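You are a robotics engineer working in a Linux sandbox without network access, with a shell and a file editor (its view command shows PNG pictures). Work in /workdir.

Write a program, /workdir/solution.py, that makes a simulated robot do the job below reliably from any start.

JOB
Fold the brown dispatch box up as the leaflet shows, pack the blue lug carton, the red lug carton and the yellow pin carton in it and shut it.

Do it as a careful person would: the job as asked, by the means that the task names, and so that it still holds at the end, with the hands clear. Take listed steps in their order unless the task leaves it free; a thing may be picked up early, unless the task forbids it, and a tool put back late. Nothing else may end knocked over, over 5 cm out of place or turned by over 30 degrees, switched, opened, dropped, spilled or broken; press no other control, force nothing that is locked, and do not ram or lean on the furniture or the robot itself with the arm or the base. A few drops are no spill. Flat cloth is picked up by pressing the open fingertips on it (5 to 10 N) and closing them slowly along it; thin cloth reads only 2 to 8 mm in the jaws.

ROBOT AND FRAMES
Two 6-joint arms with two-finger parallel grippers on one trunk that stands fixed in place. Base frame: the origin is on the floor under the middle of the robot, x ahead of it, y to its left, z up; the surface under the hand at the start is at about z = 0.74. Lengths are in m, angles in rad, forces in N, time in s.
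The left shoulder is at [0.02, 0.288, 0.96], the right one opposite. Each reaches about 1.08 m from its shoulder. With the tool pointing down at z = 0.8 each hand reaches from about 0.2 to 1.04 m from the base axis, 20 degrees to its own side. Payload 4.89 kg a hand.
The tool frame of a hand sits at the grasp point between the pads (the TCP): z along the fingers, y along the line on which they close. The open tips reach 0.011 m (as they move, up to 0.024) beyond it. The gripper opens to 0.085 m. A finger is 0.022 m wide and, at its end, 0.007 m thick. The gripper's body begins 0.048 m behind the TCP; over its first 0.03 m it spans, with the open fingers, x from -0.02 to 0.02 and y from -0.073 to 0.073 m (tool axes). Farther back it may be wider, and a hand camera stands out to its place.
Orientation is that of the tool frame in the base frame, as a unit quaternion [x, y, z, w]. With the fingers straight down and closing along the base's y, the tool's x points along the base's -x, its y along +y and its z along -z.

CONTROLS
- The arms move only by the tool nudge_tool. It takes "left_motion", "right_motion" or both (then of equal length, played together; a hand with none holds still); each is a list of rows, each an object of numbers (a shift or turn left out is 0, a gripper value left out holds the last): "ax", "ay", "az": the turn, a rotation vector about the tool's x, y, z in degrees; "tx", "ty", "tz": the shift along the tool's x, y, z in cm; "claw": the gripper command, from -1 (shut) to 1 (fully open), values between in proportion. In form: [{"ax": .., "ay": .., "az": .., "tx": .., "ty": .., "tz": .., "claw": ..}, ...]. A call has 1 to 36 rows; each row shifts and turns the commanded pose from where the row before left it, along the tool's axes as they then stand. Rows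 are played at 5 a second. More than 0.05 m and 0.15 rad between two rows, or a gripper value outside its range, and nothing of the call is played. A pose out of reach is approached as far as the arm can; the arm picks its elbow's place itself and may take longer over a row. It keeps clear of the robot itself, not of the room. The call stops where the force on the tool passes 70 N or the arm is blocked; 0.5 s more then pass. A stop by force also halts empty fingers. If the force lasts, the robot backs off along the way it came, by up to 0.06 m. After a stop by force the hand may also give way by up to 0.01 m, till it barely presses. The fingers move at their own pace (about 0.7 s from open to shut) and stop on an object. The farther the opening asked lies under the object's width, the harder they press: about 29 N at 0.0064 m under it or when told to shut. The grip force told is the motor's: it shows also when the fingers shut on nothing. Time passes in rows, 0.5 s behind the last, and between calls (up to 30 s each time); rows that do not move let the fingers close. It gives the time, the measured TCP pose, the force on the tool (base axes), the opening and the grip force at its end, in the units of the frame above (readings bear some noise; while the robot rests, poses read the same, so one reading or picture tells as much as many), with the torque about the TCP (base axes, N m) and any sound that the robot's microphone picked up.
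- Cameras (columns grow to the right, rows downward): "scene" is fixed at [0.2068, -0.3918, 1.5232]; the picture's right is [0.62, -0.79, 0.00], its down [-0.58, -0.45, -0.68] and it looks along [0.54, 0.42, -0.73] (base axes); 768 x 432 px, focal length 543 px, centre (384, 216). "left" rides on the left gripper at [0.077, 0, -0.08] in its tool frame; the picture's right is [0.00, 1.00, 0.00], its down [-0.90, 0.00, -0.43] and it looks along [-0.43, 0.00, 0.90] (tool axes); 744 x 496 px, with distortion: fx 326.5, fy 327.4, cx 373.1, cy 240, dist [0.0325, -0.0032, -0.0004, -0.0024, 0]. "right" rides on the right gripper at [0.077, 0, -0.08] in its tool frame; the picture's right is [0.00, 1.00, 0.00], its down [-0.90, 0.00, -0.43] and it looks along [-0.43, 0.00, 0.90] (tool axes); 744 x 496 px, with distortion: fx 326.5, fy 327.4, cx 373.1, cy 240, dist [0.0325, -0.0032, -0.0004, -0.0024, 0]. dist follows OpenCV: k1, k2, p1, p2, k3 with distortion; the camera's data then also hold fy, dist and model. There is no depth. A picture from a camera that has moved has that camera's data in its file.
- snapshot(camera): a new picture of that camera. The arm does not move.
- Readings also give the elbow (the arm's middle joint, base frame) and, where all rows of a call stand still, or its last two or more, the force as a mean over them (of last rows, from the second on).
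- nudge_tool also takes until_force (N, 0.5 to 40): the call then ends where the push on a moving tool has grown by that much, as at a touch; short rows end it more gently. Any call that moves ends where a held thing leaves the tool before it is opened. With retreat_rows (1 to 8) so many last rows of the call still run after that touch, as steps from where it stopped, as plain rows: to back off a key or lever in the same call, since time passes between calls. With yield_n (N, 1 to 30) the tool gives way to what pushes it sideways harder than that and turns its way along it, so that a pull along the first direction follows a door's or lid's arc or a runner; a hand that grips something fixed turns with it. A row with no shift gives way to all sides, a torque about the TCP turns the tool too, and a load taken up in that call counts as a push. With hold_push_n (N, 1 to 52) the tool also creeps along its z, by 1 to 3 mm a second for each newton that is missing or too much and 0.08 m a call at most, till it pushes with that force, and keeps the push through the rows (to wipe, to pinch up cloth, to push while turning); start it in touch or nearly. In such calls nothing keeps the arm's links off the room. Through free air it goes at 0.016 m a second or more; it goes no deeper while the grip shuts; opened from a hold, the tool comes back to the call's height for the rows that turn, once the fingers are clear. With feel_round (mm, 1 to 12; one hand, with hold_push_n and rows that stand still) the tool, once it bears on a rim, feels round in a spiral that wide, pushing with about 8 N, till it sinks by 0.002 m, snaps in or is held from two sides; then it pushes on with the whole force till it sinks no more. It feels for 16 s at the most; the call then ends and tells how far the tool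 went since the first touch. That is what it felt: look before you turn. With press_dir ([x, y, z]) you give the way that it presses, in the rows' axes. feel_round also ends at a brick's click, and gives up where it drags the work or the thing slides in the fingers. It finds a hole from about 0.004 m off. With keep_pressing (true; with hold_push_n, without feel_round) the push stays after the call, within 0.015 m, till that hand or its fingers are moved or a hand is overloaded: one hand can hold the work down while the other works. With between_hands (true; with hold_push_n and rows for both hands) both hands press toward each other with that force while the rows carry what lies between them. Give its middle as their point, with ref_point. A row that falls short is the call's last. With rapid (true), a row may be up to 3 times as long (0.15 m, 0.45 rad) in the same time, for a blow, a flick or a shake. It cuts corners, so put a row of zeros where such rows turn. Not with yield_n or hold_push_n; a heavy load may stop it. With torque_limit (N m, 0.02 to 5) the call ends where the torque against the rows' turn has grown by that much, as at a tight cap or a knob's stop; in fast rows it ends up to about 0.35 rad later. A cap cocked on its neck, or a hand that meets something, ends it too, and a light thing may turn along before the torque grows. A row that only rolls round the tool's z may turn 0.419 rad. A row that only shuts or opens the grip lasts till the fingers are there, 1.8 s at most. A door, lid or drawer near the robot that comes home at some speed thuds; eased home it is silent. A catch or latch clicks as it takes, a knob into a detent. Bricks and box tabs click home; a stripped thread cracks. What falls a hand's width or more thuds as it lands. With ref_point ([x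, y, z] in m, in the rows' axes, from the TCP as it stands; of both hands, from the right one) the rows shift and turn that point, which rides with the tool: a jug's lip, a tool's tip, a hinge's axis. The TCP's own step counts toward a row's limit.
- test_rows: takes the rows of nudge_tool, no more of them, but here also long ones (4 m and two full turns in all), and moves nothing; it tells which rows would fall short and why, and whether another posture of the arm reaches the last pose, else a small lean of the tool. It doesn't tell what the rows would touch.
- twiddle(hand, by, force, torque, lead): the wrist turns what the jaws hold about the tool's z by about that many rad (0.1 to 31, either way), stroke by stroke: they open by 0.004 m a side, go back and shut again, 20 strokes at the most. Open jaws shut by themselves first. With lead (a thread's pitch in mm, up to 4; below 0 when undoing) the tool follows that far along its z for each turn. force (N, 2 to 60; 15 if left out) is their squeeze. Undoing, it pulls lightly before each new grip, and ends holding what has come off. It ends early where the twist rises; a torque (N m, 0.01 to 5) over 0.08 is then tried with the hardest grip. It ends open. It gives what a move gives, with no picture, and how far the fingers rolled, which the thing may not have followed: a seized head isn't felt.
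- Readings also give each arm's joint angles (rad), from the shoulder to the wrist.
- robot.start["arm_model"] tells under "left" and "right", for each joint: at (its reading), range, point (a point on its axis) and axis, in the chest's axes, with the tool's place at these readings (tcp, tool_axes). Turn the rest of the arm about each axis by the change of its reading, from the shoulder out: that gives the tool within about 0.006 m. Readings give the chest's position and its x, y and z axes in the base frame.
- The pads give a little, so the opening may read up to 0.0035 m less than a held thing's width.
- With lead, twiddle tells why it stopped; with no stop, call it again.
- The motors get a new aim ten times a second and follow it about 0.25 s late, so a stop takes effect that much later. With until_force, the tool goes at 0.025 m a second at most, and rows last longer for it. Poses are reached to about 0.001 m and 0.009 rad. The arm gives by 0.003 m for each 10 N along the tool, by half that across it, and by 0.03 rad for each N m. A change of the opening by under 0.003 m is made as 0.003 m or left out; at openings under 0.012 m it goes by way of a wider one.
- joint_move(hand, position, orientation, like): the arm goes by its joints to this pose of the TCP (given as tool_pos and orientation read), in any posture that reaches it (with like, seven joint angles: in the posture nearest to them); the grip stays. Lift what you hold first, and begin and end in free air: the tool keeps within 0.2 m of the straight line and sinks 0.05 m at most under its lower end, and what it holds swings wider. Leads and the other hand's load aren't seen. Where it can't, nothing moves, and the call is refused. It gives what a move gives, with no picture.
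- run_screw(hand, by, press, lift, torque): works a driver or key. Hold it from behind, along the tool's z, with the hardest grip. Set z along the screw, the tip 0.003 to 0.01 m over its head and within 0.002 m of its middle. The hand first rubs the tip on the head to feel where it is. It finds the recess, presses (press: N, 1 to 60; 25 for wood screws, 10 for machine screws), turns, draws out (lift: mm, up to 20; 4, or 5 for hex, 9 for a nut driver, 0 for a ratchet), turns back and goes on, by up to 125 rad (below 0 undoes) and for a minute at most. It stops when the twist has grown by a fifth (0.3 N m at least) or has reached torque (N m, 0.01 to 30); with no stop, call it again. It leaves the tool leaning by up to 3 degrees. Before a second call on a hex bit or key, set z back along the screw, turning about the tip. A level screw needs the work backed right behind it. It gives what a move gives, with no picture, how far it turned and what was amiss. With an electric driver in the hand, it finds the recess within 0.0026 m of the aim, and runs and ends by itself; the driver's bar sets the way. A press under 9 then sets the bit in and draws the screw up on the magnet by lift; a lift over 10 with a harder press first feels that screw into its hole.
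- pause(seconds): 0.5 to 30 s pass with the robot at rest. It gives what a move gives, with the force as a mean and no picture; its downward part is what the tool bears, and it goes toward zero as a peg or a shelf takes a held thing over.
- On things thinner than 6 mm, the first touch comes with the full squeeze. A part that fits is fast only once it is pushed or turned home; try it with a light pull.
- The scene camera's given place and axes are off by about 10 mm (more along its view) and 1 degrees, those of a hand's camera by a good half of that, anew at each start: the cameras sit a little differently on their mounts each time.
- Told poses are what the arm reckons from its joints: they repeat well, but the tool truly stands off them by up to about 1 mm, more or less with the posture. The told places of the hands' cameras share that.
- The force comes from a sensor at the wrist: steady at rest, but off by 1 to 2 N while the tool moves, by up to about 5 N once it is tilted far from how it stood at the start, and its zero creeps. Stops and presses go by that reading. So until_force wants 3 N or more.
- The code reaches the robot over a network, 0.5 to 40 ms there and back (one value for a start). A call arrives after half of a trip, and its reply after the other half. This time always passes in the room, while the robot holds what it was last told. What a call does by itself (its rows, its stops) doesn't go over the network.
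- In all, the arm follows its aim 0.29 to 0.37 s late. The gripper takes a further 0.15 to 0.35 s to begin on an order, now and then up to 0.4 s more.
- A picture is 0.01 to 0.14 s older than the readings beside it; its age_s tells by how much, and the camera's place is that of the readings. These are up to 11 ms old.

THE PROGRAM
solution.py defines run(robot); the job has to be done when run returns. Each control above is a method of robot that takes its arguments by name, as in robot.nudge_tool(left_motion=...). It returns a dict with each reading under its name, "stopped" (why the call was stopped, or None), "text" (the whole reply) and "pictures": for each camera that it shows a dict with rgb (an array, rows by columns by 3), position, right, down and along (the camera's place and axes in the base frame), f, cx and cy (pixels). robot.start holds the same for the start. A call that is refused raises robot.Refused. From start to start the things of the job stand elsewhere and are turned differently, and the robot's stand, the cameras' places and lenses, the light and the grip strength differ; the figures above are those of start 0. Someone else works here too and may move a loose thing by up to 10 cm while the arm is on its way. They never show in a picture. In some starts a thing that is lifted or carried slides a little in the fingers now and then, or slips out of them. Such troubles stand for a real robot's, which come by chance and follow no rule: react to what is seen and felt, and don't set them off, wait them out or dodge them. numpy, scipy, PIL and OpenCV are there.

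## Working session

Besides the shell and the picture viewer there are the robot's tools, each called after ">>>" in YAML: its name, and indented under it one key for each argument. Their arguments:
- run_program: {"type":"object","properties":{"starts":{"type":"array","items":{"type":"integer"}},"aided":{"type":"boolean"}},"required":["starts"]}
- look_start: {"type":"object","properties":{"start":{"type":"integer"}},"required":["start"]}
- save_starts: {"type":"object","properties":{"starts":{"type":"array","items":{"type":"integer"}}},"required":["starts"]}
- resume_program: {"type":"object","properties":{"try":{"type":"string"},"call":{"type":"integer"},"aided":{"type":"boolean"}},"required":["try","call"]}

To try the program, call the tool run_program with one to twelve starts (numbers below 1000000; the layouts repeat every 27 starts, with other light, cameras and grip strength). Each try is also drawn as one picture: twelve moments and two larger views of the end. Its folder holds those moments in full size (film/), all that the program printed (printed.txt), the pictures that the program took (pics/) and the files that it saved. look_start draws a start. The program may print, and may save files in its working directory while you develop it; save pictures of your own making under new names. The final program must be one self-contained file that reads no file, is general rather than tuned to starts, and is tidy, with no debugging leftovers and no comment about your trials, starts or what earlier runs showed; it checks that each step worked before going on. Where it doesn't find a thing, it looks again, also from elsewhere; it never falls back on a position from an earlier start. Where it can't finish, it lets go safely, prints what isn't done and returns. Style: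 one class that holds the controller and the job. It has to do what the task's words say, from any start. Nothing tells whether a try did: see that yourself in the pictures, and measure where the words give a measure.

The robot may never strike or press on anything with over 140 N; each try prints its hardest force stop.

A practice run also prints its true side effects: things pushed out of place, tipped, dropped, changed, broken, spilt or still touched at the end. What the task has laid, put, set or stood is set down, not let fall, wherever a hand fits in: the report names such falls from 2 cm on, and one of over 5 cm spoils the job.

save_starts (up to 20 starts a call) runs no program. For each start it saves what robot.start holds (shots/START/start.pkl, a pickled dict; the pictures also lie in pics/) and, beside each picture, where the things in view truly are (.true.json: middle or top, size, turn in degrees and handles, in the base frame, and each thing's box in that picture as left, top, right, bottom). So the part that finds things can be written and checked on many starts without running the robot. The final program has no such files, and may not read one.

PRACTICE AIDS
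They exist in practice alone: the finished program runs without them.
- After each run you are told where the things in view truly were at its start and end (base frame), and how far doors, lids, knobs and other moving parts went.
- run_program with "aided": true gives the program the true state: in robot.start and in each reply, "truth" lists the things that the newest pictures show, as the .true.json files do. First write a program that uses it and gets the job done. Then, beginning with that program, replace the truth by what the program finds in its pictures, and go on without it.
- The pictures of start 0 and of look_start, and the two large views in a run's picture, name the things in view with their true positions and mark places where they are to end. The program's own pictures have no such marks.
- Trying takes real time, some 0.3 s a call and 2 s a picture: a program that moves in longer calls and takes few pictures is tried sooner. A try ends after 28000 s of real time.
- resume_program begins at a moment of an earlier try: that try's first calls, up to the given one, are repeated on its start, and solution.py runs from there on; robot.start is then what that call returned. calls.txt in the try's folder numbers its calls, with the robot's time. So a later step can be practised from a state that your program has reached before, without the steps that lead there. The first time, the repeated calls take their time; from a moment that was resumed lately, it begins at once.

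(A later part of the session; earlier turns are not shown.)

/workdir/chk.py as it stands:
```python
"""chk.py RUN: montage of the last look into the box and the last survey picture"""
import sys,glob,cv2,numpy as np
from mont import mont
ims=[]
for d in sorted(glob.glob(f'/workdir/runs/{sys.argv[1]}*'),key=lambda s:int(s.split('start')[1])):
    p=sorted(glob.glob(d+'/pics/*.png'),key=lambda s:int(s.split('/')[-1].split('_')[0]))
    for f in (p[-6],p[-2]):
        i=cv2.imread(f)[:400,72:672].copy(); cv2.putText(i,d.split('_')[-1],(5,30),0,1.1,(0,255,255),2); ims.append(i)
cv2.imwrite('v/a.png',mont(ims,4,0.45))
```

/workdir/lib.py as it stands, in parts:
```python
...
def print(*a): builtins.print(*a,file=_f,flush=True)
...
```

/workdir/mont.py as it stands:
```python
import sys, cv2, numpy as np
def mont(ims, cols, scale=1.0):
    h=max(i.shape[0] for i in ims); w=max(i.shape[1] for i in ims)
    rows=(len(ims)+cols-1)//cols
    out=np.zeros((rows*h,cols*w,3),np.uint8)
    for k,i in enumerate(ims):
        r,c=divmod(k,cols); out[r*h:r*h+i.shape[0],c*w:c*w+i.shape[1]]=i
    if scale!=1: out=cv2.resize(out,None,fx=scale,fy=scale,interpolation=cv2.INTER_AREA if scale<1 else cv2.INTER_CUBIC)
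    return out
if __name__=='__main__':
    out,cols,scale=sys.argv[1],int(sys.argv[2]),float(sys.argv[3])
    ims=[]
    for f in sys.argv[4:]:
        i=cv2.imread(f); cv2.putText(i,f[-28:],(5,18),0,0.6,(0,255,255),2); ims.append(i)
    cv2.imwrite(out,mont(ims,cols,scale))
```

>>> run_program:
  starts: [1000,2345,3141,4711,5005,6102,7350,8088,9219,10417]

```text
start 1000: the program ran to its end; ended at 976 s after 470 calls; force stops 0; side effects: none; picture: runs/051_start1000/film.png
truly, at the start (base frame, m): brown dispatch box middle [0.725, -0.069, 0.741], turned -74.0 degrees; blue lug carton middle [0.577, -0.288, 0.752], turned 155.0 degrees; brown dispatch box inside top [0.726, -0.068, 0.743], turned -74.0 degrees; red lug carton middle [0.778, -0.288, 0.752], turned 99.0 degrees; yellow pin carton middle [0.742, 0.159, 0.752], turned 79.0 degrees; brown dispatch box left side middle [0.692, 0.046, 0.741], turned to 0.0 degrees (shut 90.0, open 0.0); brown dispatch box left back ear middle [0.784, 0.072, 0.741], turned to 0.0 degrees (shut 90.0, open 0.0); brown dispatch box left front ear middle [0.596, 0.019, 0.741], turned to -0.0 degrees (shut 90.0, open 0.0); brown dispatch box left lid wing middle [0.878, 0.089, 0.741], turned to 0.0 degrees (shut 90.0, open 0.0); brown dispatch box right front ear middle [0.662, -0.21, 0.741], turned to -0.0 degrees (shut 90.0, open 0.0); brown dispatch box back wall middle [0.818, -0.042, 0.741], turned to -0.0 degrees (shut 90.0, open 0.0); brown dispatch box front wall middle [0.631, -0.095, 0.741], turned to -0.0 degrees (shut 90.0, open 0.0); brown dispatch box wall top middle [0.607, -0.102, 0.741], turned to -0.0 degrees (shut 90.0, open 0.0); brown dispatch box lid middle [0.906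, -0.017, 0.741], turned to 0.0 degrees (shut 90.0, open 0.0); brown dispatch box right side middle [0.757, -0.183, 0.741], turned to 0.0 degrees (shut 90.0, open 0.0); brown dispatch box inner wall middle [0.582, -0.109, 0.741], turned to 0.0 degrees (shut 90.0, open 0.0)
truly, at the end (base frame, m): brown dispatch box middle [0.603, -0.031, 0.741], turned -89.0 degrees; brown dispatch box left lid wing middle [0.606, 0.061, 0.77], turned to 90.2 degrees (shut 90.0, open 0.0); brown dispatch box right lid wing middle [0.608, -0.123, 0.77], turned to 89.8 degrees (shut 90.0, open 0.0); brown dispatch box left side middle [0.602, 0.065, 0.764], turned to 90.9 degrees (shut 90.0, open 0.0); brown dispatch box right side middle [0.604, -0.127, 0.764], turned to 91.4 degrees (shut 90.0, open 0.0); brown dispatch box lid middle [0.61, -0.031, 0.787], turned to 92.6 degrees (shut 90.0, open 0.0); brown dispatch box wall top middle [0.532, -0.032, 0.787], turned to 87.5 degrees (shut 90.0, open 0.0); brown dispatch box back wall middle [0.678, -0.031, 0.764], turned to 87.2 degrees (shut 90.0, open 0.0); brown dispatch box lid flap middle [0.54, -0.032, 0.769], turned to 86.3 degrees (shut 90.0, open 0.0); brown dispatch box inner wall middle [0.536, -0.032, 0.765], turned to 92.2 degrees (shut 90.0, open 0.0); brown dispatch box front wall middle [0.529, -0.032, 0.764], turned to 89.4 degrees (shut 90.0, open 0.0)
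truly, parts that move: brown dispatch box left side turns from 90 (shut) to 0 (open) degrees: 0 at the start, 0 to 153.6 on the way, 90.9 at the end; brown dispatch box left back ear turns from 90 (shut) to 0 (open) degrees: 0 at the start, -55.7 to 153 on the way, 89.4 at the end; brown dispatch box left front ear turns from 90 (shut) to 0 (open) degrees: -0 at the start, -55.7 to 153 on the way, 89.6 at the end; brown dispatch box left lid wing turns from 90 (shut) to 0 (open) degrees: 0 at the start, 0 to 154.4 on the way, 90.2 at the end; brown dispatch box right front ear turns from 90 (shut) to 0 (open) degrees: -0 at the start, -57.9 to 152.6 on the way, 89.6 at the end; brown dispatch box back wall turns from 90 (shut) to 0 (open) degrees: -0 at the start, -1.5 to 90.6 on the way, 87.2 at the end; brown dispatch box front wall turns from 90 (shut) to 0 (open) degrees: -0 at the start, -0 to 90.8 on the way, 89.4 at the end; brown dispatch box wall top turns from 90 (shut) to 0 (open) degrees: -0 at the start, -0 to 98.9 on the way, 87.5 at the end
The box is folded, packed and shut.

start 2345: the program ran to its end; ended at 1010 s after 493 calls; force stops 0; side effects: none; picture: runs/051_start2345/film.png
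truly, at the start (base frame, m): brown dispatch box middle [0.732, -0.11, 0.741], turned -66.0 degrees; blue lug carton middle [0.571, -0.307, 0.752], turned 161.0 degrees; brown dispatch box inside top [0.734, -0.109, 0.743], turned -66.0 degrees; red lug carton middle [0.731, -0.314, 0.752], turned 29.0 degrees; yellow pin carton middle [0.711, 0.165, 0.752], turned 98.0 degrees; brown dispatch box right front ear middle [0.689, -0.259, 0.741], turned to -0.0 degrees (shut 90.0, open 0.0); brown dispatch box inner wall middle [0.596, -0.169, 0.741], turned to 0.0 degrees (shut 90.0, open 0.0); brown dispatch box wall top middle [0.62, -0.159, 0.741], turned to -0.0 degrees (shut 90.0, open 0.0); brown dispatch box left front ear middle [0.593, -0.041, 0.741], turned to -0.0 degrees (shut 90.0, open 0.0); brown dispatch box left side middle [0.684, -0.001, 0.741], turned to 0.0 degrees (shut 90.0, open 0.0); brown dispatch box front wall middle [0.643, -0.149, 0.741], turned to -0.0 degrees (shut 90.0, open 0.0); brown dispatch box right side middle [0.78, -0.219, 0.741], turned to 0.0 degrees (shut 90.0, open 0.0); brown dispatch box left back ear middle [0.772, 0.038, 0.741], turned to 0.0 degrees (shut 90.0, open 0.0); brown dispatch box left lid wing middle [0.863, 0.067, 0.741], turned to 0.0 degrees (shut 90.0, open 0.0); brown dispatch box back wall middle [0.821, -0.071, 0.741], turned to -0.0 degrees (shut 90.0, open 0.0); brown dispatch box right back ear middle [0.868, -0.18, 0.741], turned to 0.0 degrees (shut 90.0, open 0.0)
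truly, at the end (base frame, m): brown dispatch box middle [0.603, -0.034, 0.741], turned -89.0 degrees; brown dispatch box left lid wing middle [0.606, 0.058, 0.77], turned to 91.0 degrees (shut 90.0, open 0.0); brown dispatch box right lid wing middle [0.609, -0.126, 0.77], turned to 90.5 degrees (shut 90.0, open 0.0); brown dispatch box left side middle [0.602, 0.062, 0.764], turned to 90.8 degrees (shut 90.0, open 0.0); brown dispatch box right side middle [0.605, -0.13, 0.764], turned to 91.6 degrees (shut 90.0, open 0.0); brown dispatch box lid middle [0.61, -0.034, 0.787], turned to 92.5 degrees (shut 90.0, open 0.0); brown dispatch box wall top middle [0.532, -0.035, 0.787], turned to 88.0 degrees (shut 90.0, open 0.0); brown dispatch box back wall middle [0.679, -0.033, 0.764], turned to 87.1 degrees (shut 90.0, open 0.0); brown dispatch box lid flap middle [0.541, -0.035, 0.769], turned to 86.9 degrees (shut 90.0, open 0.0); brown dispatch box inner wall middle [0.536, -0.035, 0.765], turned to 91.1 degrees (shut 90.0, open 0.0); brown dispatch box front wall middle [0.529, -0.035, 0.764], turned to 89.3 degrees (shut 90.0, open 0.0)
truly, parts that move: brown dispatch box right front ear turns from 90 (shut) to 0 (open) degrees: -0 at the start, -59.5 to 152.9 on the way, 89.6 at the end; brown dispatch box inner wall turns from 90 (shut) to 0 (open) degrees: 0 at the start, 0 to 108.7 on the way, 91.1 at the end; brown dispatch box wall top turns from 90 (shut) to 0 (open) degrees: -0 at the start, -0 to 98.9 on the way, 88 at the end; brown dispatch box left front ear turns from 90 (shut) to 0 (open) degrees: -0 at the start, -63.5 to 152.9 on the way, 89.6 at the end; brown dispatch box left side turns from 90 (shut) to 0 (open) degrees: 0 at the start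, 0 to 155.9 on the way, 90.8 at the end; brown dispatch box front wall turns from 90 (shut) to 0 (open) degrees: -0 at the start, -0 to 90.8 on the way, 89.3 at the end; brown dispatch box right side turns from 90 (shut) to 0 (open) degrees: 0 at the start, 0 to 154.7 on the way, 91.6 at the end; brown dispatch box left back ear turns from 90 (shut) to 0 (open) degrees: 0 at the start, -63.5 to 152.6 on the way, 89.4 at the end
The yellow carton has slipped out of the fingers.
The box is folded, packed and shut.

start 3141: the program ran to its end; ended at 1020 s after 476 calls; force stops 0; side effects: none; picture: runs/051_start3141/film.png
truly, at the start (base frame, m): brown dispatch box middle [0.74, 0.019, 0.741], turned -61.0 degrees; blue lug carton middle [0.59, -0.27, 0.752], turned 71.0 degrees; brown dispatch box inside top [0.742, 0.02, 0.743], turned -61.0 degrees; red lug carton middle [0.757, -0.265, 0.752], turned -25.0 degrees; yellow pin carton middle [0.688, 0.198, 0.752], turned 129.0 degrees; brown dispatch box left side middle [0.683, 0.123, 0.741], turned to 0.0 degrees (shut 90.0, open 0.0); brown dispatch box left back ear middle [0.767, 0.169, 0.741], turned to 0.0 degrees (shut 90.0, open 0.0); brown dispatch box left front ear middle [0.596, 0.076, 0.741], turned to -0.0 degrees (shut 90.0, open 0.0); brown dispatch box left lid wing middle [0.855, 0.206, 0.741], turned to 0.0 degrees (shut 90.0, open 0.0); brown dispatch box back wall middle [0.825, 0.065, 0.741], turned to -0.0 degrees (shut 90.0, open 0.0); brown dispatch box lid middle [0.905, 0.109, 0.741], turned to 0.0 degrees (shut 90.0, open 0.0); brown dispatch box right front ear middle [0.71, -0.133, 0.741], turned to -0.0 degrees (shut 90.0, open 0.0); brown dispatch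 box front wall middle [0.655, -0.028, 0.741], turned to -0.0 degrees (shut 90.0, open 0.0); brown dispatch box wall top middle [0.632, -0.04, 0.741], turned to -0.0 degrees (shut 90.0, open 0.0); brown dispatch box inner wall middle [0.61, -0.052, 0.741], turned to 0.0 degrees (shut 90.0, open 0.0); brown dispatch box lid flap middle [0.982, 0.151, 0.741], turned to 0.0 degrees (shut 90.0, open 0.0)
truly, at the end (base frame, m): brown dispatch box middle [0.603, 0.021, 0.741], turned -90.0 degrees; brown dispatch box right lid wing middle [0.608, -0.071, 0.769], turned to 90.3 degrees (shut 90.0, open 0.0); brown dispatch box left lid wing middle [0.607, 0.112, 0.769], turned to 90.8 degrees (shut 90.0, open 0.0); brown dispatch box right side middle [0.604, -0.075, 0.764], turned to 91.6 degrees (shut 90.0, open 0.0); brown dispatch box left side middle [0.602, 0.117, 0.764], turned to 90.8 degrees (shut 90.0, open 0.0); brown dispatch box lid middle [0.61, 0.021, 0.786], turned to 93.1 degrees (shut 90.0, open 0.0); brown dispatch box wall top middle [0.532, 0.02, 0.787], turned to 85.6 degrees (shut 90.0, open 0.0); brown dispatch box back wall middle [0.678, 0.021, 0.764], turned to 87.2 degrees (shut 90.0, open 0.0); brown dispatch box lid flap middle [0.54, 0.02, 0.767], turned to 86.4 degrees (shut 90.0, open 0.0); brown dispatch box inner wall middle [0.536, 0.02, 0.765], turned to 93.5 degrees (shut 90.0, open 0.0); brown dispatch box front wall middle [0.529, 0.02, 0.764], turned to 89.4 degrees (shut 90.0, open 0.0)
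truly, parts that move: brown dispatch box left side turns from 90 (shut) to 0 (open) degrees: 0 at the start, 0 to 155.6 on the way, 90.8 at the end; brown dispatch box left back ear turns from 90 (shut) to 0 (open) degrees: 0 at the start, -62.3 to 153.3 on the way, 89.4 at the end; brown dispatch box left front ear turns from 90 (shut) to 0 (open) degrees: -0 at the start, -62.3 to 153 on the way, 89.6 at the end; brown dispatch box left lid wing turns from 90 (shut) to 0 (open) degrees: 0 at the start, 0 to 155.3 on the way, 90.8 at the end; brown dispatch box back wall turns from 90 (shut) to 0 (open) degrees: -0 at the start, -1.5 to 90.6 on the way, 87.2 at the end; brown dispatch box lid turns from 90 (shut) to 0 (open) degrees: 0 at the start, -0.5 to 93.1 on the way, 93.1 at the end; brown dispatch box right front ear turns from 90 (shut) to 0 (open) degrees: -0 at the start, -60 to 152.2 on the way, 89.6 at the end; brown dispatch box front wall turns from 90 (shut) to 0 (open) degrees: -0 at the start, -0 to 90.8 on the way, 89.4 at the end
The yellow carton has slipped out of the fingers.
The blue carton has slipped out of the fingers.
The box is folded, packed and shut.

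start 4711: the program ran to its end; ended at 978 s after 471 calls; force stops 0; side effects: none; picture: runs/051_start4711/film.png
truly, at the start (base frame, m): brown dispatch box middle [0.701, -0.025, 0.741], turned -72.0 degrees; blue lug carton middle [0.617, -0.23, 0.752], turned 170.0 degrees; brown dispatch box inside top [0.703, -0.025, 0.743], turned -72.0 degrees; red lug carton middle [0.741, -0.245, 0.752], turned 170.0 degrees; yellow pin carton middle [0.724, 0.219, 0.752], turned -70.0 degrees; brown dispatch box left front ear middle [0.569, 0.056, 0.741], turned to -0.0 degrees (shut 90.0, open 0.0); brown dispatch box right front ear middle [0.644, -0.17, 0.741], turned to -0.0 degrees (shut 90.0, open 0.0); brown dispatch box left side middle [0.664, 0.088, 0.741], turned to 0.0 degrees (shut 90.0, open 0.0); brown dispatch box right side middle [0.739, -0.138, 0.741], turned to 0.0 degrees (shut 90.0, open 0.0); brown dispatch box inner wall middle [0.561, -0.072, 0.741], turned to 0.0 degrees (shut 90.0, open 0.0); brown dispatch box left back ear middle [0.755, 0.118, 0.741], turned to 0.0 degrees (shut 90.0, open 0.0); brown dispatch box wall top middle [0.585, -0.064, 0.741], turned to -0.0 degrees (shut 90.0, open 0.0); brown dispatch box front wall middle [0.609, -0.056, 0.741], turned to -0.0 degrees (shut 90.0, open 0.0); brown dispatch box back wall middle [0.793, 0.005, 0.741], turned to -0.0 degrees (shut 90.0, open 0.0); brown dispatch box right back ear middle [0.83, -0.108, 0.741], turned to 0.0 degrees (shut 90.0, open 0.0); brown dispatch box left lid wing middle [0.848, 0.138, 0.741], turned to 0.0 degrees (shut 90.0, open 0.0)
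truly, at the end (base frame, m): brown dispatch box middle [0.607, -0.022, 0.741], turned -88.0 degrees; brown dispatch box left lid wing middle [0.608, 0.07, 0.769], turned to 90.6 degrees (shut 90.0, open 0.0); brown dispatch box right lid wing middle [0.615, -0.113, 0.769], turned to 91.4 degrees (shut 90.0, open 0.0); brown dispatch box left side middle [0.603, 0.074, 0.764], turned to 90.9 degrees (shut 90.0, open 0.0); brown dispatch box right side middle [0.611, -0.118, 0.764], turned to 91.6 degrees (shut 90.0, open 0.0); brown dispatch box lid middle [0.614, -0.022, 0.786], turned to 93.0 degrees (shut 90.0, open 0.0); brown dispatch box wall top middle [0.536, -0.025, 0.787], turned to 88.8 degrees (shut 90.0, open 0.0); brown dispatch box back wall middle [0.682, -0.019, 0.764], turned to 87.2 degrees (shut 90.0, open 0.0); brown dispatch box lid flap middle [0.545, -0.024, 0.768], turned to 86.5 degrees (shut 90.0, open 0.0); brown dispatch box inner wall middle [0.54, -0.025, 0.765], turned to 90.3 degrees (shut 90.0, open 0.0); brown dispatch box front wall middle [0.533, -0.025, 0.764], turned to 89.3 degrees (shut 90.0, open 0.0)
truly, parts that move: brown dispatch box left front ear turns from 90 (shut) to 0 (open) degrees: -0 at the start, -68.1 to 153 on the way, 89.6 at the end; brown dispatch box right front ear turns from 90 (shut) to 0 (open) degrees: -0 at the start, -61.6 to 153.3 on the way, 89.6 at the end; brown dispatch box left side turns from 90 (shut) to 0 (open) degrees: 0 at the start, 0 to 157.4 on the way, 90.9 at the end; brown dispatch box right side turns from 90 (shut) to 0 (open) degrees: 0 at the start, 0 to 155.3 on the way, 91.6 at the end; brown dispatch box inner wall turns from 90 (shut) to 0 (open) degrees: 0 at the start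, 0 to 108.3 on the way, 90.3 at the end; brown dispatch box left back ear turns from 90 (shut) to 0 (open) degrees: 0 at the start, -68 to 152.9 on the way, 89.4 at the end; brown dispatch box wall top turns from 90 (shut) to 0 (open) degrees: -0 at the start, -0 to 99.1 on the way, 88.8 at the end; brown dispatch box front wall turns from 90 (shut) to 0 (open) degrees: -0 at the start, -0 to 90.8 on the way, 89.3 at the end
The box is folded, packed and shut.

start 5005: the program ran to its end; ended at 975 s after 447 calls; force stops 0; side effects: none; picture: runs/051_start5005/film.png
truly, at the start (base frame, m): brown dispatch box middle [0.732, 0.013, 0.741], turned -75.0 degrees; blue lug carton middle [0.753, -0.189, 0.752], turned -100.0 degrees; brown dispatch box inside top [0.734, 0.013, 0.743], turned -75.0 degrees; red lug carton middle [0.909, -0.132, 0.752], turned 166.0 degrees; yellow pin carton middle [0.807, 0.341, 0.752], turned -91.0 degrees; brown dispatch box left front ear middle [0.606, 0.103, 0.741], turned to -0.0 degrees (shut 90.0, open 0.0); brown dispatch box left side middle [0.702, 0.128, 0.741], turned to 0.0 degrees (shut 90.0, open 0.0); brown dispatch box right front ear middle [0.667, -0.128, 0.741], turned to -0.0 degrees (shut 90.0, open 0.0); brown dispatch box right side middle [0.763, -0.102, 0.741], turned to 0.0 degrees (shut 90.0, open 0.0); brown dispatch box left back ear middle [0.795, 0.152, 0.741], turned to 0.0 degrees (shut 90.0, open 0.0); yellow cloth middle [1.019, -0.452, 0.758], its own corners [[0.952, -0.386, 0.741], [0.916, -0.471, 0.761], [1.119, -0.481, 0.743], [1.054, -0.35, 0.741]], 34% lying open; brown dispatch box front wall middle [0.639, -0.012, 0.741], turned to -0.0 degrees (shut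 90.0, open 0.0); brown dispatch box wall top middle [0.614, -0.018, 0.741], turned to -0.0 degrees (shut 90.0, open 0.0); brown dispatch box right back ear middle [0.856, -0.077, 0.741], turned to 0.0 degrees (shut 90.0, open 0.0); brown dispatch box inner wall middle [0.589, -0.025, 0.741], turned to -0.0 degrees (shut 90.0, open 0.0)
truly, at the end (base frame, m): brown dispatch box middle [0.706, 0.015, 0.741], turned -88.0 degrees; brown dispatch box left lid wing middle [0.707, 0.107, 0.769], turned to 89.0 degrees (shut 90.0, open 0.0); brown dispatch box right lid wing middle [0.713, -0.077, 0.769], turned to 90.8 degrees (shut 90.0, open 0.0); brown dispatch box left side middle [0.703, 0.111, 0.764], turned to 90.6 degrees (shut 90.0, open 0.0); brown dispatch box right side middle [0.709, -0.081, 0.764], turned to 91.0 degrees (shut 90.0, open 0.0); brown dispatch box lid middle [0.713, 0.015, 0.786], turned to 92.9 degrees (shut 90.0, open 0.0); brown dispatch box wall top middle [0.635, 0.013, 0.787], turned to 87.1 degrees (shut 90.0, open 0.0); brown dispatch box back wall middle [0.781, 0.017, 0.764], turned to 87.2 degrees (shut 90.0, open 0.0); brown dispatch box lid flap middle [0.643, 0.013, 0.768], turned to 86.6 degrees (shut 90.0, open 0.0); brown dispatch box inner wall middle [0.639, 0.013, 0.765], turned to 92.0 degrees (shut 90.0, open 0.0); brown dispatch box front wall middle [0.632, 0.013, 0.764], turned to 89.3 degrees (shut 90.0, open 0.0)
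truly, parts that move: brown dispatch box left front ear turns from 90 (shut) to 0 (open) degrees: -0 at the start, -68.4 to 153.2 on the way, 89.6 at the end; brown dispatch box left side turns from 90 (shut) to 0 (open) degrees: 0 at the start, 0 to 157.5 on the way, 90.6 at the end; brown dispatch box right front ear turns from 90 (shut) to 0 (open) degrees: -0 at the start, -56.8 to 152.9 on the way, 89.6 at the end; brown dispatch box right side turns from 90 (shut) to 0 (open) degrees: 0 at the start, 0 to 153.9 on the way, 91 at the end; brown dispatch box left back ear turns from 90 (shut) to 0 (open) degrees: 0 at the start, -68.3 to 152.8 on the way, 89.4 at the end; brown dispatch box front wall turns from 90 (shut) to 0 (open) degrees: -0 at the start, -0 to 90.6 on the way, 89.3 at the end; brown dispatch box wall top turns from 90 (shut) to 0 (open) degrees: -0 at the start, -0 to 98.8 on the way, 87.1 at the end; brown dispatch box right back ear turns from 90 (shut) to 0 (open) degrees: 0 at the start, -56.8 to 153 on the way, 89.4 at the end
The box is folded, packed and shut.

start 6102: the program ran to its end; ended at 948 s after 453 calls; force stops 0; side effects: none; picture: runs/051_start6102/film.png
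truly, at the start (base frame, m): brown dispatch box middle [0.72, -0.027, 0.741], turned -108.0 degrees; blue lug carton middle [0.646, -0.319, 0.752], turned 148.0 degrees; brown dispatch box inside top [0.722, -0.028, 0.743], turned -108.0 degrees; red lug carton middle [0.858, -0.268, 0.752], turned -14.0 degrees; yellow pin carton middle [0.73, 0.197, 0.752], turned -134.0 degrees; brown dispatch box left front ear middle [0.664, 0.117, 0.741], turned to -0.0 degrees (shut 90.0, open 0.0); brown dispatch box left side middle [0.758, 0.086, 0.741], turned to 0.0 degrees (shut 90.0, open 0.0); brown dispatch box wall top middle [0.604, 0.012, 0.741], turned to -0.0 degrees (shut 90.0, open 0.0); brown dispatch box front wall middle [0.629, 0.003, 0.741], turned to -0.0 degrees (shut 90.0, open 0.0); brown dispatch box inner wall middle [0.58, 0.02, 0.741], turned to 0.0 degrees (shut 90.0, open 0.0); brown dispatch box left back ear middle [0.849, 0.055, 0.741], turned to 0.0 degrees (shut 90.0, open 0.0); brown dispatch box right side middle [0.683, -0.14, 0.741], turned to 0.0 degrees (shut 90.0, open 0.0); brown dispatch box right front ear middle [0.588, -0.109, 0.741], turned to -0.0 degrees (shut 90.0, open 0.0); brown dispatch box right back ear middle [0.774, -0.171, 0.741], turned to 0.0 degrees (shut 90.0, open 0.0); brown dispatch box back wall middle [0.812, -0.058, 0.741], turned to -0.0 degrees (shut 90.0, open 0.0)
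truly, at the end (base frame, m): brown dispatch box middle [0.654, -0.02, 0.741], turned -88.0 degrees; brown dispatch box right lid wing middle [0.661, -0.112, 0.769], turned to 90.6 degrees (shut 90.0, open 0.0); brown dispatch box left lid wing middle [0.656, 0.072, 0.769], turned to 90.1 degrees (shut 90.0, open 0.0); brown dispatch box right side middle [0.657, -0.116, 0.764], turned to 91.0 degrees (shut 90.0, open 0.0); brown dispatch box left side middle [0.651, 0.076, 0.764], turned to 90.8 degrees (shut 90.0, open 0.0); brown dispatch box lid middle [0.661, -0.02, 0.786], turned to 93.1 degrees (shut 90.0, open 0.0); brown dispatch box wall top middle [0.583, -0.022, 0.787], turned to 86.5 degrees (shut 90.0, open 0.0); brown dispatch box back wall middle [0.729, -0.018, 0.764], turned to 87.2 degrees (shut 90.0, open 0.0); brown dispatch box lid flap middle [0.591, -0.022, 0.768], turned to 86.4 degrees (shut 90.0, open 0.0); brown dispatch box inner wall middle [0.587, -0.022, 0.765], turned to 92.6 degrees (shut 90.0, open 0.0); brown dispatch box front wall middle [0.58, -0.022, 0.764], turned to 89.4 degrees (shut 90.0, open 0.0)
truly, parts that move: brown dispatch box left front ear turns from 90 (shut) to 0 (open) degrees: -0 at the start, -59.7 to 153.8 on the way, 89.6 at the end; brown dispatch box left side turns from 90 (shut) to 0 (open) degrees: 0 at the start, 0 to 154.8 on the way, 90.8 at the end; brown dispatch box wall top turns from 90 (shut) to 0 (open) degrees: -0 at the start, -0 to 98.7 on the way, 86.5 at the end; brown dispatch box front wall turns from 90 (shut) to 0 (open) degrees: -0 at the start, -0 to 90.7 on the way, 89.4 at the end; brown dispatch box inner wall turns from 90 (shut) to 0 (open) degrees: 0 at the start, 0 to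 108.9 on the way, 92.6 at the end; brown dispatch box left back ear turns from 90 (shut) to 0 (open) degrees: 0 at the start, -59.6 to 152.6 on the way, 89.4 at the end; brown dispatch box right side turns from 90 (shut) to 0 (open) degrees: 0 at the start, 0 to 156.6 on the way, 91 at the end; brown dispatch box right front ear turns from 90 (shut) to 0 (open) degrees: -0 at the start, -65.5 to 153.1 on the way, 89.6 at the end
The box is folded, packed and shut.

start 7350: the program ran to its end; ended at 990 s after 467 calls; force stops 0; side effects: none; picture: runs/051_start7350/film.png
truly, at the start (base frame, m): brown dispatch box middle [0.727, 0.025, 0.741], turned -117.0 degrees; blue lug carton middle [0.638, -0.224, 0.752], turned 92.0 degrees; brown dispatch box inside top [0.729, 0.024, 0.743], turned -117.0 degrees; red lug carton middle [0.75, -0.213, 0.752], turned -98.0 degrees; yellow pin carton middle [0.668, 0.282, 0.752], turned 39.0 degrees; brown dispatch box inner wall middle [0.596, 0.092, 0.741], turned to 0.0 degrees (shut 90.0, open 0.0); brown dispatch box wall top middle [0.618, 0.081, 0.741], turned to -0.0 degrees (shut 90.0, open 0.0); brown dispatch box front wall middle [0.641, 0.069, 0.741], turned to -0.0 degrees (shut 90.0, open 0.0); brown dispatch box left front ear middle [0.693, 0.176, 0.741], turned to -0.0 degrees (shut 90.0, open 0.0); brown dispatch box right front ear middle [0.585, -0.036, 0.741], turned to -0.0 degrees (shut 90.0, open 0.0); brown dispatch box right back ear middle [0.759, -0.125, 0.741], turned to 0.0 degrees (shut 90.0, open 0.0); brown dispatch box right side middle [0.673, -0.081, 0.741], turned to 0.0 degrees (shut 90.0, open 0.0); brown dispatch box right lid wing middle [0.848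, -0.159, 0.741], turned to 0.0 degrees (shut 90.0, open 0.0); brown dispatch box left side middle [0.782, 0.131, 0.741], turned to 0.0 degrees (shut 90.0, open 0.0); yellow cloth middle [0.919, -0.502, 0.758], its own corners [[0.852, -0.436, 0.741], [0.816, -0.521, 0.761], [1.019, -0.531, 0.743], [0.954, -0.4, 0.741]], 34% lying open
truly, at the end (base frame, m): brown dispatch box middle [0.604, 0.015, 0.741], turned -89.0 degrees; brown dispatch box left lid wing middle [0.606, 0.107, 0.769], turned to 90.0 degrees (shut 90.0, open 0.0); brown dispatch box right lid wing middle [0.61, -0.077, 0.769], turned to 90.4 degrees (shut 90.0, open 0.0); brown dispatch box left side middle [0.602, 0.111, 0.764], turned to 91.1 degrees (shut 90.0, open 0.0); brown dispatch box right side middle [0.606, -0.081, 0.764], turned to 91.2 degrees (shut 90.0, open 0.0); brown dispatch box lid middle [0.611, 0.015, 0.786], turned to 92.8 degrees (shut 90.0, open 0.0); brown dispatch box wall top middle [0.533, 0.013, 0.787], turned to 86.8 degrees (shut 90.0, open 0.0); brown dispatch box back wall middle [0.679, 0.017, 0.764], turned to 87.2 degrees (shut 90.0, open 0.0); brown dispatch box lid flap middle [0.541, 0.014, 0.768], turned to 86.7 degrees (shut 90.0, open 0.0); brown dispatch box inner wall middle [0.537, 0.014, 0.765], turned to 92.3 degrees (shut 90.0, open 0.0); brown dispatch box front wall middle [0.529, 0.013, 0.764], turned to 89.4 degrees (shut 90.0, open 0.0)
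truly, parts that move: brown dispatch box inner wall turns from 90 (shut) to 0 (open) degrees: 0 at the start, 0 to 108.8 on the way, 92.3 at the end; brown dispatch box wall top turns from 90 (shut) to 0 (open) degrees: -0 at the start, -0 to 98.8 on the way, 86.8 at the end; brown dispatch box front wall turns from 90 (shut) to 0 (open) degrees: -0 at the start, -0 to 90.8 on the way, 89.4 at the end; brown dispatch box left front ear turns from 90 (shut) to 0 (open) degrees: -0 at the start, -58.1 to 152.2 on the way, 89.6 at the end; brown dispatch box right front ear turns from 90 (shut) to 0 (open) degrees: -0 at the start, -65.2 to 152.4 on the way, 89.6 at the end; brown dispatch box right back ear turns from 90 (shut) to 0 (open) degrees: 0 at the start, -65.2 to 153 on the way, 89.4 at the end; brown dispatch box right side turns from 90 (shut) to 0 (open) degrees: 0 at the start, 0 to 156.5 on the way, 91.2 at the end; brown dispatch box right lid wing turns from 90 (shut) to 0 (open) degrees: 0 at the start, 0 to 154.7 on the way, 90.4 at the end
The box is folded, packed and shut.

start 8088: the program ran to its end; ended at 925 s after 449 calls; force stops 0; side effects: none; picture: runs/051_start8088/film.png
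truly, at the start (base frame, m): brown dispatch box middle [0.676, -0.015, 0.741], turned -58.0 degrees; blue lug carton middle [0.532, -0.217, 0.752], turned 118.0 degrees; brown dispatch box inside top [0.678, -0.014, 0.743], turned -58.0 degrees; red lug carton middle [0.725, -0.209, 0.752], turned -53.0 degrees; yellow pin carton middle [0.619, 0.287, 0.752], turned 22.0 degrees; brown dispatch box right front ear middle [0.654, -0.169, 0.741], turned to -0.0 degrees (shut 90.0, open 0.0); brown dispatch box right side middle [0.739, -0.117, 0.741], turned to 0.0 degrees (shut 90.0, open 0.0); brown dispatch box left back ear middle [0.696, 0.136, 0.741], turned to 0.0 degrees (shut 90.0, open 0.0); brown dispatch box inner wall middle [0.55, -0.093, 0.741], turned to 0.0 degrees (shut 90.0, open 0.0); brown dispatch box wall top middle [0.572, -0.08, 0.741], turned to -0.0 degrees (shut 90.0, open 0.0); brown dispatch box front wall middle [0.594, -0.066, 0.741], turned to -0.0 degrees (shut 90.0, open 0.0); brown dispatch box left side middle [0.614, 0.086, 0.741], turned to 0.0 degrees (shut 90.0, open 0.0); brown dispatch box left lid wing middle [0.782, 0.178, 0.741], turned to 0.0 degrees (shut 90.0, open 0.0); brown dispatch box left front ear middle [0.529, 0.034, 0.741], turned to -0.0 degrees (shut 90.0, open 0.0); brown dispatch box right back ear middle [0.82, -0.066, 0.741], turned to 0.0 degrees (shut 90.0, open 0.0); brown dispatch box back wall middle [0.759, 0.035, 0.741], turned to -0.0 degrees (shut 90.0, open 0.0)
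truly, at the end (base frame, m): brown dispatch box left lid wing middle [0.603, 0.078, 0.77], turned to 89.4 degrees (shut 90.0, open 0.0); brown dispatch box right lid wing middle [0.605, -0.106, 0.77], turned to 89.6 degrees (shut 90.0, open 0.0); brown dispatch box left side middle [0.599, 0.082, 0.764], turned to 91.1 degrees (shut 90.0, open 0.0); brown dispatch box right side middle [0.6, -0.11, 0.764], turned to 91.5 degrees (shut 90.0, open 0.0); brown dispatch box lid middle [0.607, -0.014, 0.787], turned to 92.6 degrees (shut 90.0, open 0.0); brown dispatch box wall top middle [0.529, -0.015, 0.787], turned to 88.2 degrees (shut 90.0, open 0.0); brown dispatch box back wall middle [0.675, -0.014, 0.764], turned to 87.1 degrees (shut 90.0, open 0.0); brown dispatch box lid flap middle [0.537, -0.014, 0.769], turned to 86.9 degrees (shut 90.0, open 0.0); brown dispatch box inner wall middle [0.533, -0.014, 0.765], turned to 90.9 degrees (shut 90.0, open 0.0); brown dispatch box front wall middle [0.525, -0.015, 0.764], turned to 89.3 degrees (shut 90.0, open 0.0)
truly, parts that move: brown dispatch box right front ear turns from 90 (shut) to 0 (open) degrees: -0 at the start, -63.8 to 153.2 on the way, 89.6 at the end; brown dispatch box right side turns from 90 (shut) to 0 (open) degrees: 0 at the start, 0 to 156.1 on the way, 91.5 at the end; brown dispatch box left back ear turns from 90 (shut) to 0 (open) degrees: 0 at the start, -64.7 to 152.7 on the way, 89.4 at the end; brown dispatch box inner wall turns from 90 (shut) to 0 (open) degrees: 0 at the start, 0 to 108.8 on the way, 90.9 at the end; brown dispatch box wall top turns from 90 (shut) to 0 (open) degrees: -0 at the start, -0 to 99 on the way, 88.2 at the end; brown dispatch box front wall turns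 from 90 (shut) to 0 (open) degrees: -0 at the start, -0 to 90.8 on the way, 89.3 at the end; brown dispatch box left side turns from 90 (shut) to 0 (open) degrees: 0 at the start, 0 to 156.3 on the way, 91.1 at the end; brown dispatch box left lid wing turns from 90 (shut) to 0 (open) degrees: 0 at the start, 0 to 153 on the way, 89.4 at the end
The box is folded, packed and shut.

start 9219: the program ran to its end; ended at 988 s after 485 calls; force stops 0; side effects: none; picture: runs/051_start9219/film.png
truly, at the start (base frame, m): brown dispatch box middle [0.716, -0.06, 0.741], turned -109.0 degrees; blue lug carton middle [0.666, -0.285, 0.752], turned -84.0 degrees; brown dispatch box inside top [0.717, -0.06, 0.743], turned -109.0 degrees; red lug carton middle [0.792, -0.266, 0.752], turned -125.0 degrees; yellow pin carton middle [0.748, 0.173, 0.752], turned -173.0 degrees; brown dispatch box left front ear middle [0.661, 0.085, 0.741], turned to -0.0 degrees (shut 90.0, open 0.0); brown dispatch box inner wall middle [0.576, -0.011, 0.741], turned to 0.0 degrees (shut 90.0, open 0.0); brown dispatch box wall top middle [0.6, -0.019, 0.741], turned to -0.0 degrees (shut 90.0, open 0.0); brown dispatch box left side middle [0.755, 0.053, 0.741], turned to 0.0 degrees (shut 90.0, open 0.0); brown dispatch box front wall middle [0.624, -0.028, 0.741], turned to -0.0 degrees (shut 90.0, open 0.0); brown dispatch box right side middle [0.677, -0.172, 0.741], turned to 0.0 degrees (shut 90.0, open 0.0); brown dispatch box right front ear middle [0.583, -0.14, 0.741], turned to -0.0 degrees (shut 90.0, open 0.0); brown dispatch box right back ear middle [0.768, -0.204, 0.741], turned to 0.0 degrees (shut 90.0, open 0.0); brown dispatch box left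 back ear middle [0.846, 0.021, 0.741], turned to 0.0 degrees (shut 90.0, open 0.0); brown dispatch box right lid wing middle [0.861, -0.225, 0.741], turned to 0.0 degrees (shut 90.0, open 0.0); brown dispatch box back wall middle [0.807, -0.091, 0.741], turned to -0.0 degrees (shut 90.0, open 0.0)
truly, at the end (base frame, m): brown dispatch box inside top [0.605, -0.038, 0.743], turned -89.0 degrees; brown dispatch box left lid wing middle [0.605, 0.054, 0.77], turned to 91.4 degrees (shut 90.0, open 0.0); brown dispatch box right lid wing middle [0.61, -0.129, 0.77], turned to 91.5 degrees (shut 90.0, open 0.0); brown dispatch box left side middle [0.601, 0.058, 0.764], turned to 90.7 degrees (shut 90.0, open 0.0); brown dispatch box right side middle [0.606, -0.134, 0.764], turned to 90.7 degrees (shut 90.0, open 0.0); brown dispatch box lid middle [0.611, -0.038, 0.787], turned to 92.5 degrees (shut 90.0, open 0.0); brown dispatch box wall top middle [0.532, -0.04, 0.787], turned to 87.1 degrees (shut 90.0, open 0.0); brown dispatch box back wall middle [0.679, -0.036, 0.764], turned to 87.1 degrees (shut 90.0, open 0.0); brown dispatch box lid flap middle [0.541, -0.04, 0.769], turned to 87.0 degrees (shut 90.0, open 0.0); brown dispatch box inner wall middle [0.536, -0.04, 0.765], turned to 92.0 degrees (shut 90.0, open 0.0); brown dispatch box front wall middle [0.529, -0.04, 0.764], turned to 89.3 degrees (shut 90.0, open 0.0)
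truly, parts that move: brown dispatch box left front ear turns from 90 (shut) to 0 (open) degrees: -0 at the start, -63.5 to 152.8 on the way, 89.6 at the end; brown dispatch box inner wall turns from 90 (shut) to 0 (open) degrees: 0 at the start, 0 to 108.8 on the way, 92 at the end; brown dispatch box wall top turns from 90 (shut) to 0 (open) degrees: -0 at the start, -0 to 98.8 on the way, 87.1 at the end; brown dispatch box left side turns from 90 (shut) to 0 (open) degrees: 0 at the start, 0 to 155.9 on the way, 90.7 at the end; brown dispatch box front wall turns from 90 (shut) to 0 (open) degrees: -0 at the start, -0 to 90.7 on the way, 89.3 at the end; brown dispatch box right side turns from 90 (shut) to 0 (open) degrees: 0 at the start, 0 to 156 on the way, 90.7 at the end; brown dispatch box right front ear turns from 90 (shut) to 0 (open) degrees: -0 at the start, -63.6 to 152.7 on the way, 89.6 at the end; brown dispatch box right back ear turns from 90 (shut) to 0 (open) degrees: 0 at the start, -63.5 to 153.3 on the way, 89.4 at the end
The red carton has slipped out of the fingers.
The box is folded, packed and shut.

start 10417: the program ran to its end; ended at 958 s after 456 calls; force stops 0; side effects: none; picture: runs/051_start10417/film.png
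truly, at the start (base frame, m): brown dispatch box middle [0.625, 0.046, 0.741], turned -95.0 degrees; blue lug carton middle [0.547, -0.19, 0.752], turned -56.0 degrees; brown dispatch box inside top [0.627, 0.046, 0.743], turned -95.0 degrees; red lug carton middle [0.75, -0.186, 0.752], turned -67.0 degrees; yellow pin carton middle [0.666, 0.271, 0.752], turned 117.0 degrees; brown dispatch box left front ear middle [0.537, 0.173, 0.741], turned to -0.0 degrees (shut 90.0, open 0.0); brown dispatch box right side middle [0.615, -0.072, 0.741], turned to 0.0 degrees (shut 90.0, open 0.0); brown dispatch box left side middle [0.636, 0.165, 0.741], turned to 0.0 degrees (shut 90.0, open 0.0); brown dispatch box right back ear middle [0.711, -0.081, 0.741], turned to 0.0 degrees (shut 90.0, open 0.0); brown dispatch box right front ear middle [0.516, -0.064, 0.741], turned to -0.0 degrees (shut 90.0, open 0.0); brown dispatch box wall top middle [0.503, 0.057, 0.741], turned to -0.0 degrees (shut 90.0, open 0.0); brown dispatch box front wall middle [0.529, 0.055, 0.741], turned to -0.0 degrees (shut 90.0, open 0.0); brown dispatch box inner wall middle [0.478, 0.059, 0.741], turned to 0.0 degrees (shut 90.0, open 0.0); brown dispatch box left back ear middle [0.731, 0.156, 0.741], turned to 0.0 degrees (shut 90.0, open 0.0); brown dispatch box right lid wing middle [0.806, -0.079, 0.741], turned to 0.0 degrees (shut 90.0, open 0.0); brown dispatch box back wall middle [0.722, 0.038, 0.741], turned to -0.0 degrees (shut 90.0, open 0.0)
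truly, at the end (base frame, m): brown dispatch box middle [0.602, 0.015, 0.741], turned -88.0 degrees; brown dispatch box right lid wing middle [0.609, -0.076, 0.769], turned to 90.7 degrees (shut 90.0, open 0.0); brown dispatch box left lid wing middle [0.604, 0.107, 0.769], turned to 91.0 degrees (shut 90.0, open 0.0); brown dispatch box right side middle [0.605, -0.08, 0.764], turned to 91.5 degrees (shut 90.0, open 0.0); brown dispatch box left side middle [0.599, 0.112, 0.764], turned to 90.7 degrees (shut 90.0, open 0.0); brown dispatch box lid middle [0.609, 0.016, 0.786], turned to 92.9 degrees (shut 90.0, open 0.0); brown dispatch box wall top middle [0.531, 0.013, 0.787], turned to 88.3 degrees (shut 90.0, open 0.0); brown dispatch box back wall middle [0.677, 0.018, 0.764], turned to 87.2 degrees (shut 90.0, open 0.0); brown dispatch box lid flap middle [0.539, 0.014, 0.768], turned to 86.6 degrees (shut 90.0, open 0.0); brown dispatch box inner wall middle [0.535, 0.014, 0.765], turned to 90.8 degrees (shut 90.0, open 0.0); brown dispatch box front wall middle [0.527, 0.013, 0.764], turned to 89.3 degrees (shut 90.0, open 0.0)
truly, parts that move: brown dispatch box left front ear turns from 90 (shut) to 0 (open) degrees: -0 at the start, -60.7 to 153.4 on the way, 89.6 at the end; brown dispatch box right side turns from 90 (shut) to 0 (open) degrees: 0 at the start, 0 to 155.5 on the way, 91.5 at the end; brown dispatch box left side turns from 90 (shut) to 0 (open) degrees: 0 at the start, 0 to 155.1 on the way, 90.7 at the end; brown dispatch box right back ear turns from 90 (shut) to 0 (open) degrees: 0 at the start, -62.1 to 153.4 on the way, 89.4 at the end; brown dispatch box right front ear turns from 90 (shut) to 0 (open) degrees: -0 at the start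, -62.1 to 153 on the way, 89.6 at the end; brown dispatch box wall top turns from 90 (shut) to 0 (open) degrees: -0 at the start, -0 to 98.9 on the way, 88.3 at the end; brown dispatch box front wall turns from 90 (shut) to 0 (open) degrees: -0 at the start, -0 to 90.8 on the way, 89.3 at the end; brown dispatch box inner wall turns from 90 (shut) to 0 (open) degrees: 0 at the start, 0 to 109.5 on the way, 90.8 at the end
The box is folded, packed and shut.
```

```bash
cd /workdir && md5sum solution.py runs/051_*/solution.py | awk '{print $1}' | sort | uniq -c && sed -i 's/mont(ims,4,0.5)/mont(ims,4,0.45)/' chk.py && python3 chk.py 051 && grep -c slipped runs/051_*/printed.txt && grep -nE "truth|pickle|open\(" solution.py; tail -32 solution.py
```

```text
     11 b33fafadabcc29cae1b8ad397bcc0438
runs/051_start1000/printed.txt:0
runs/051_start10417/printed.txt:0
runs/051_start2345/printed.txt:1
runs/051_start3141/printed.txt:2
runs/051_start4711/printed.txt:0
runs/051_start5005/printed.txt:0
runs/051_start6102/printed.txt:0
runs/051_start7350/printed.txt:0
runs/051_start8088/printed.txt:0
runs/051_start9219/printed.txt:1
        return [("finding the blank", self.find_blank),
                ("making room", self.clear_work_space),
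                ("folding up the sides", self.fold_sides),
                ("bringing the blank to the table's edge", self.move_to_edge),
                ("folding in the ears", self.fold_ears),
                ("rolling and locking the front wall", self.fold_front_wall),
                ("raising the back wall", self.raise_back_wall),
                ("folding the wings and the flap", self.fold_wings_and_flap),
                ("packing the cartons", self.pack),
                ("shutting the lid", self.shut_lid)]

    def withdraw(self):
        """Sets down what a hand may still hold, and takes both hands clear."""
        for hand in HANDS:
            if self.lower(hand) or self.aim[hand][2] < 175:
                self.let_go(hand, min(self.opening(hand) + 10, 85), 185)

    def run(self):
        steps = self.steps()
        for number, (_, step) in enumerate(steps):
            try:
                step()
            except (Unfinished, self.robot.Refused, ValueError, cv2.error) as trouble:
                print(f"Stopped: {trouble}. Not done: {'; '.join(name for name, _ in steps[number:])}.")
                break
        else:
            print("The box is folded, packed and shut.")
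        self.withdraw()


def run(robot):
    BoxPacker(robot).run()
```

View /workdir/v/a.png

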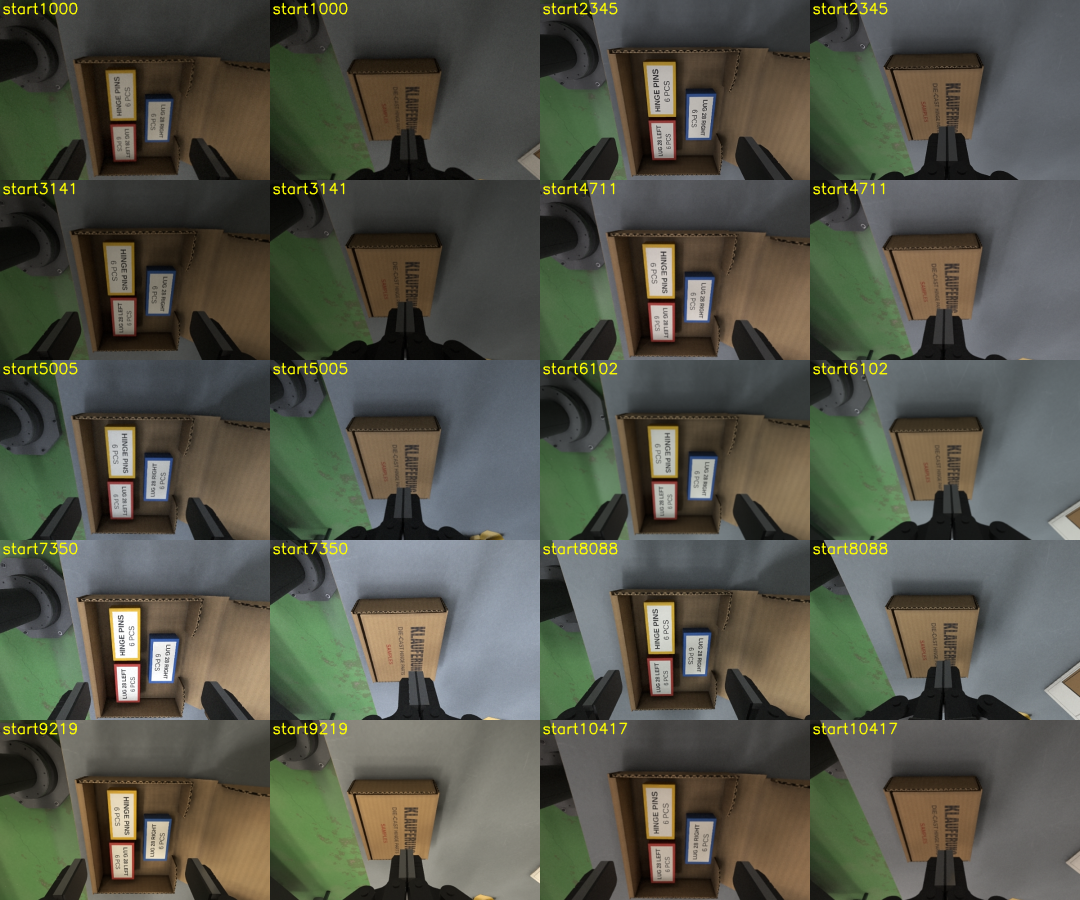

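```bash
cd /workdir && md5sum solution.py final_051.py && python3 -c "import ast;ast.parse(open('solution.py').read());print('parses')" && wc -l solution.py
```

```text
b33fafadabcc29cae1b8ad397bcc0438  solution.py
b33fafadabcc29cae1b8ad397bcc0438  final_051.py
parses
1152 solution.py
```

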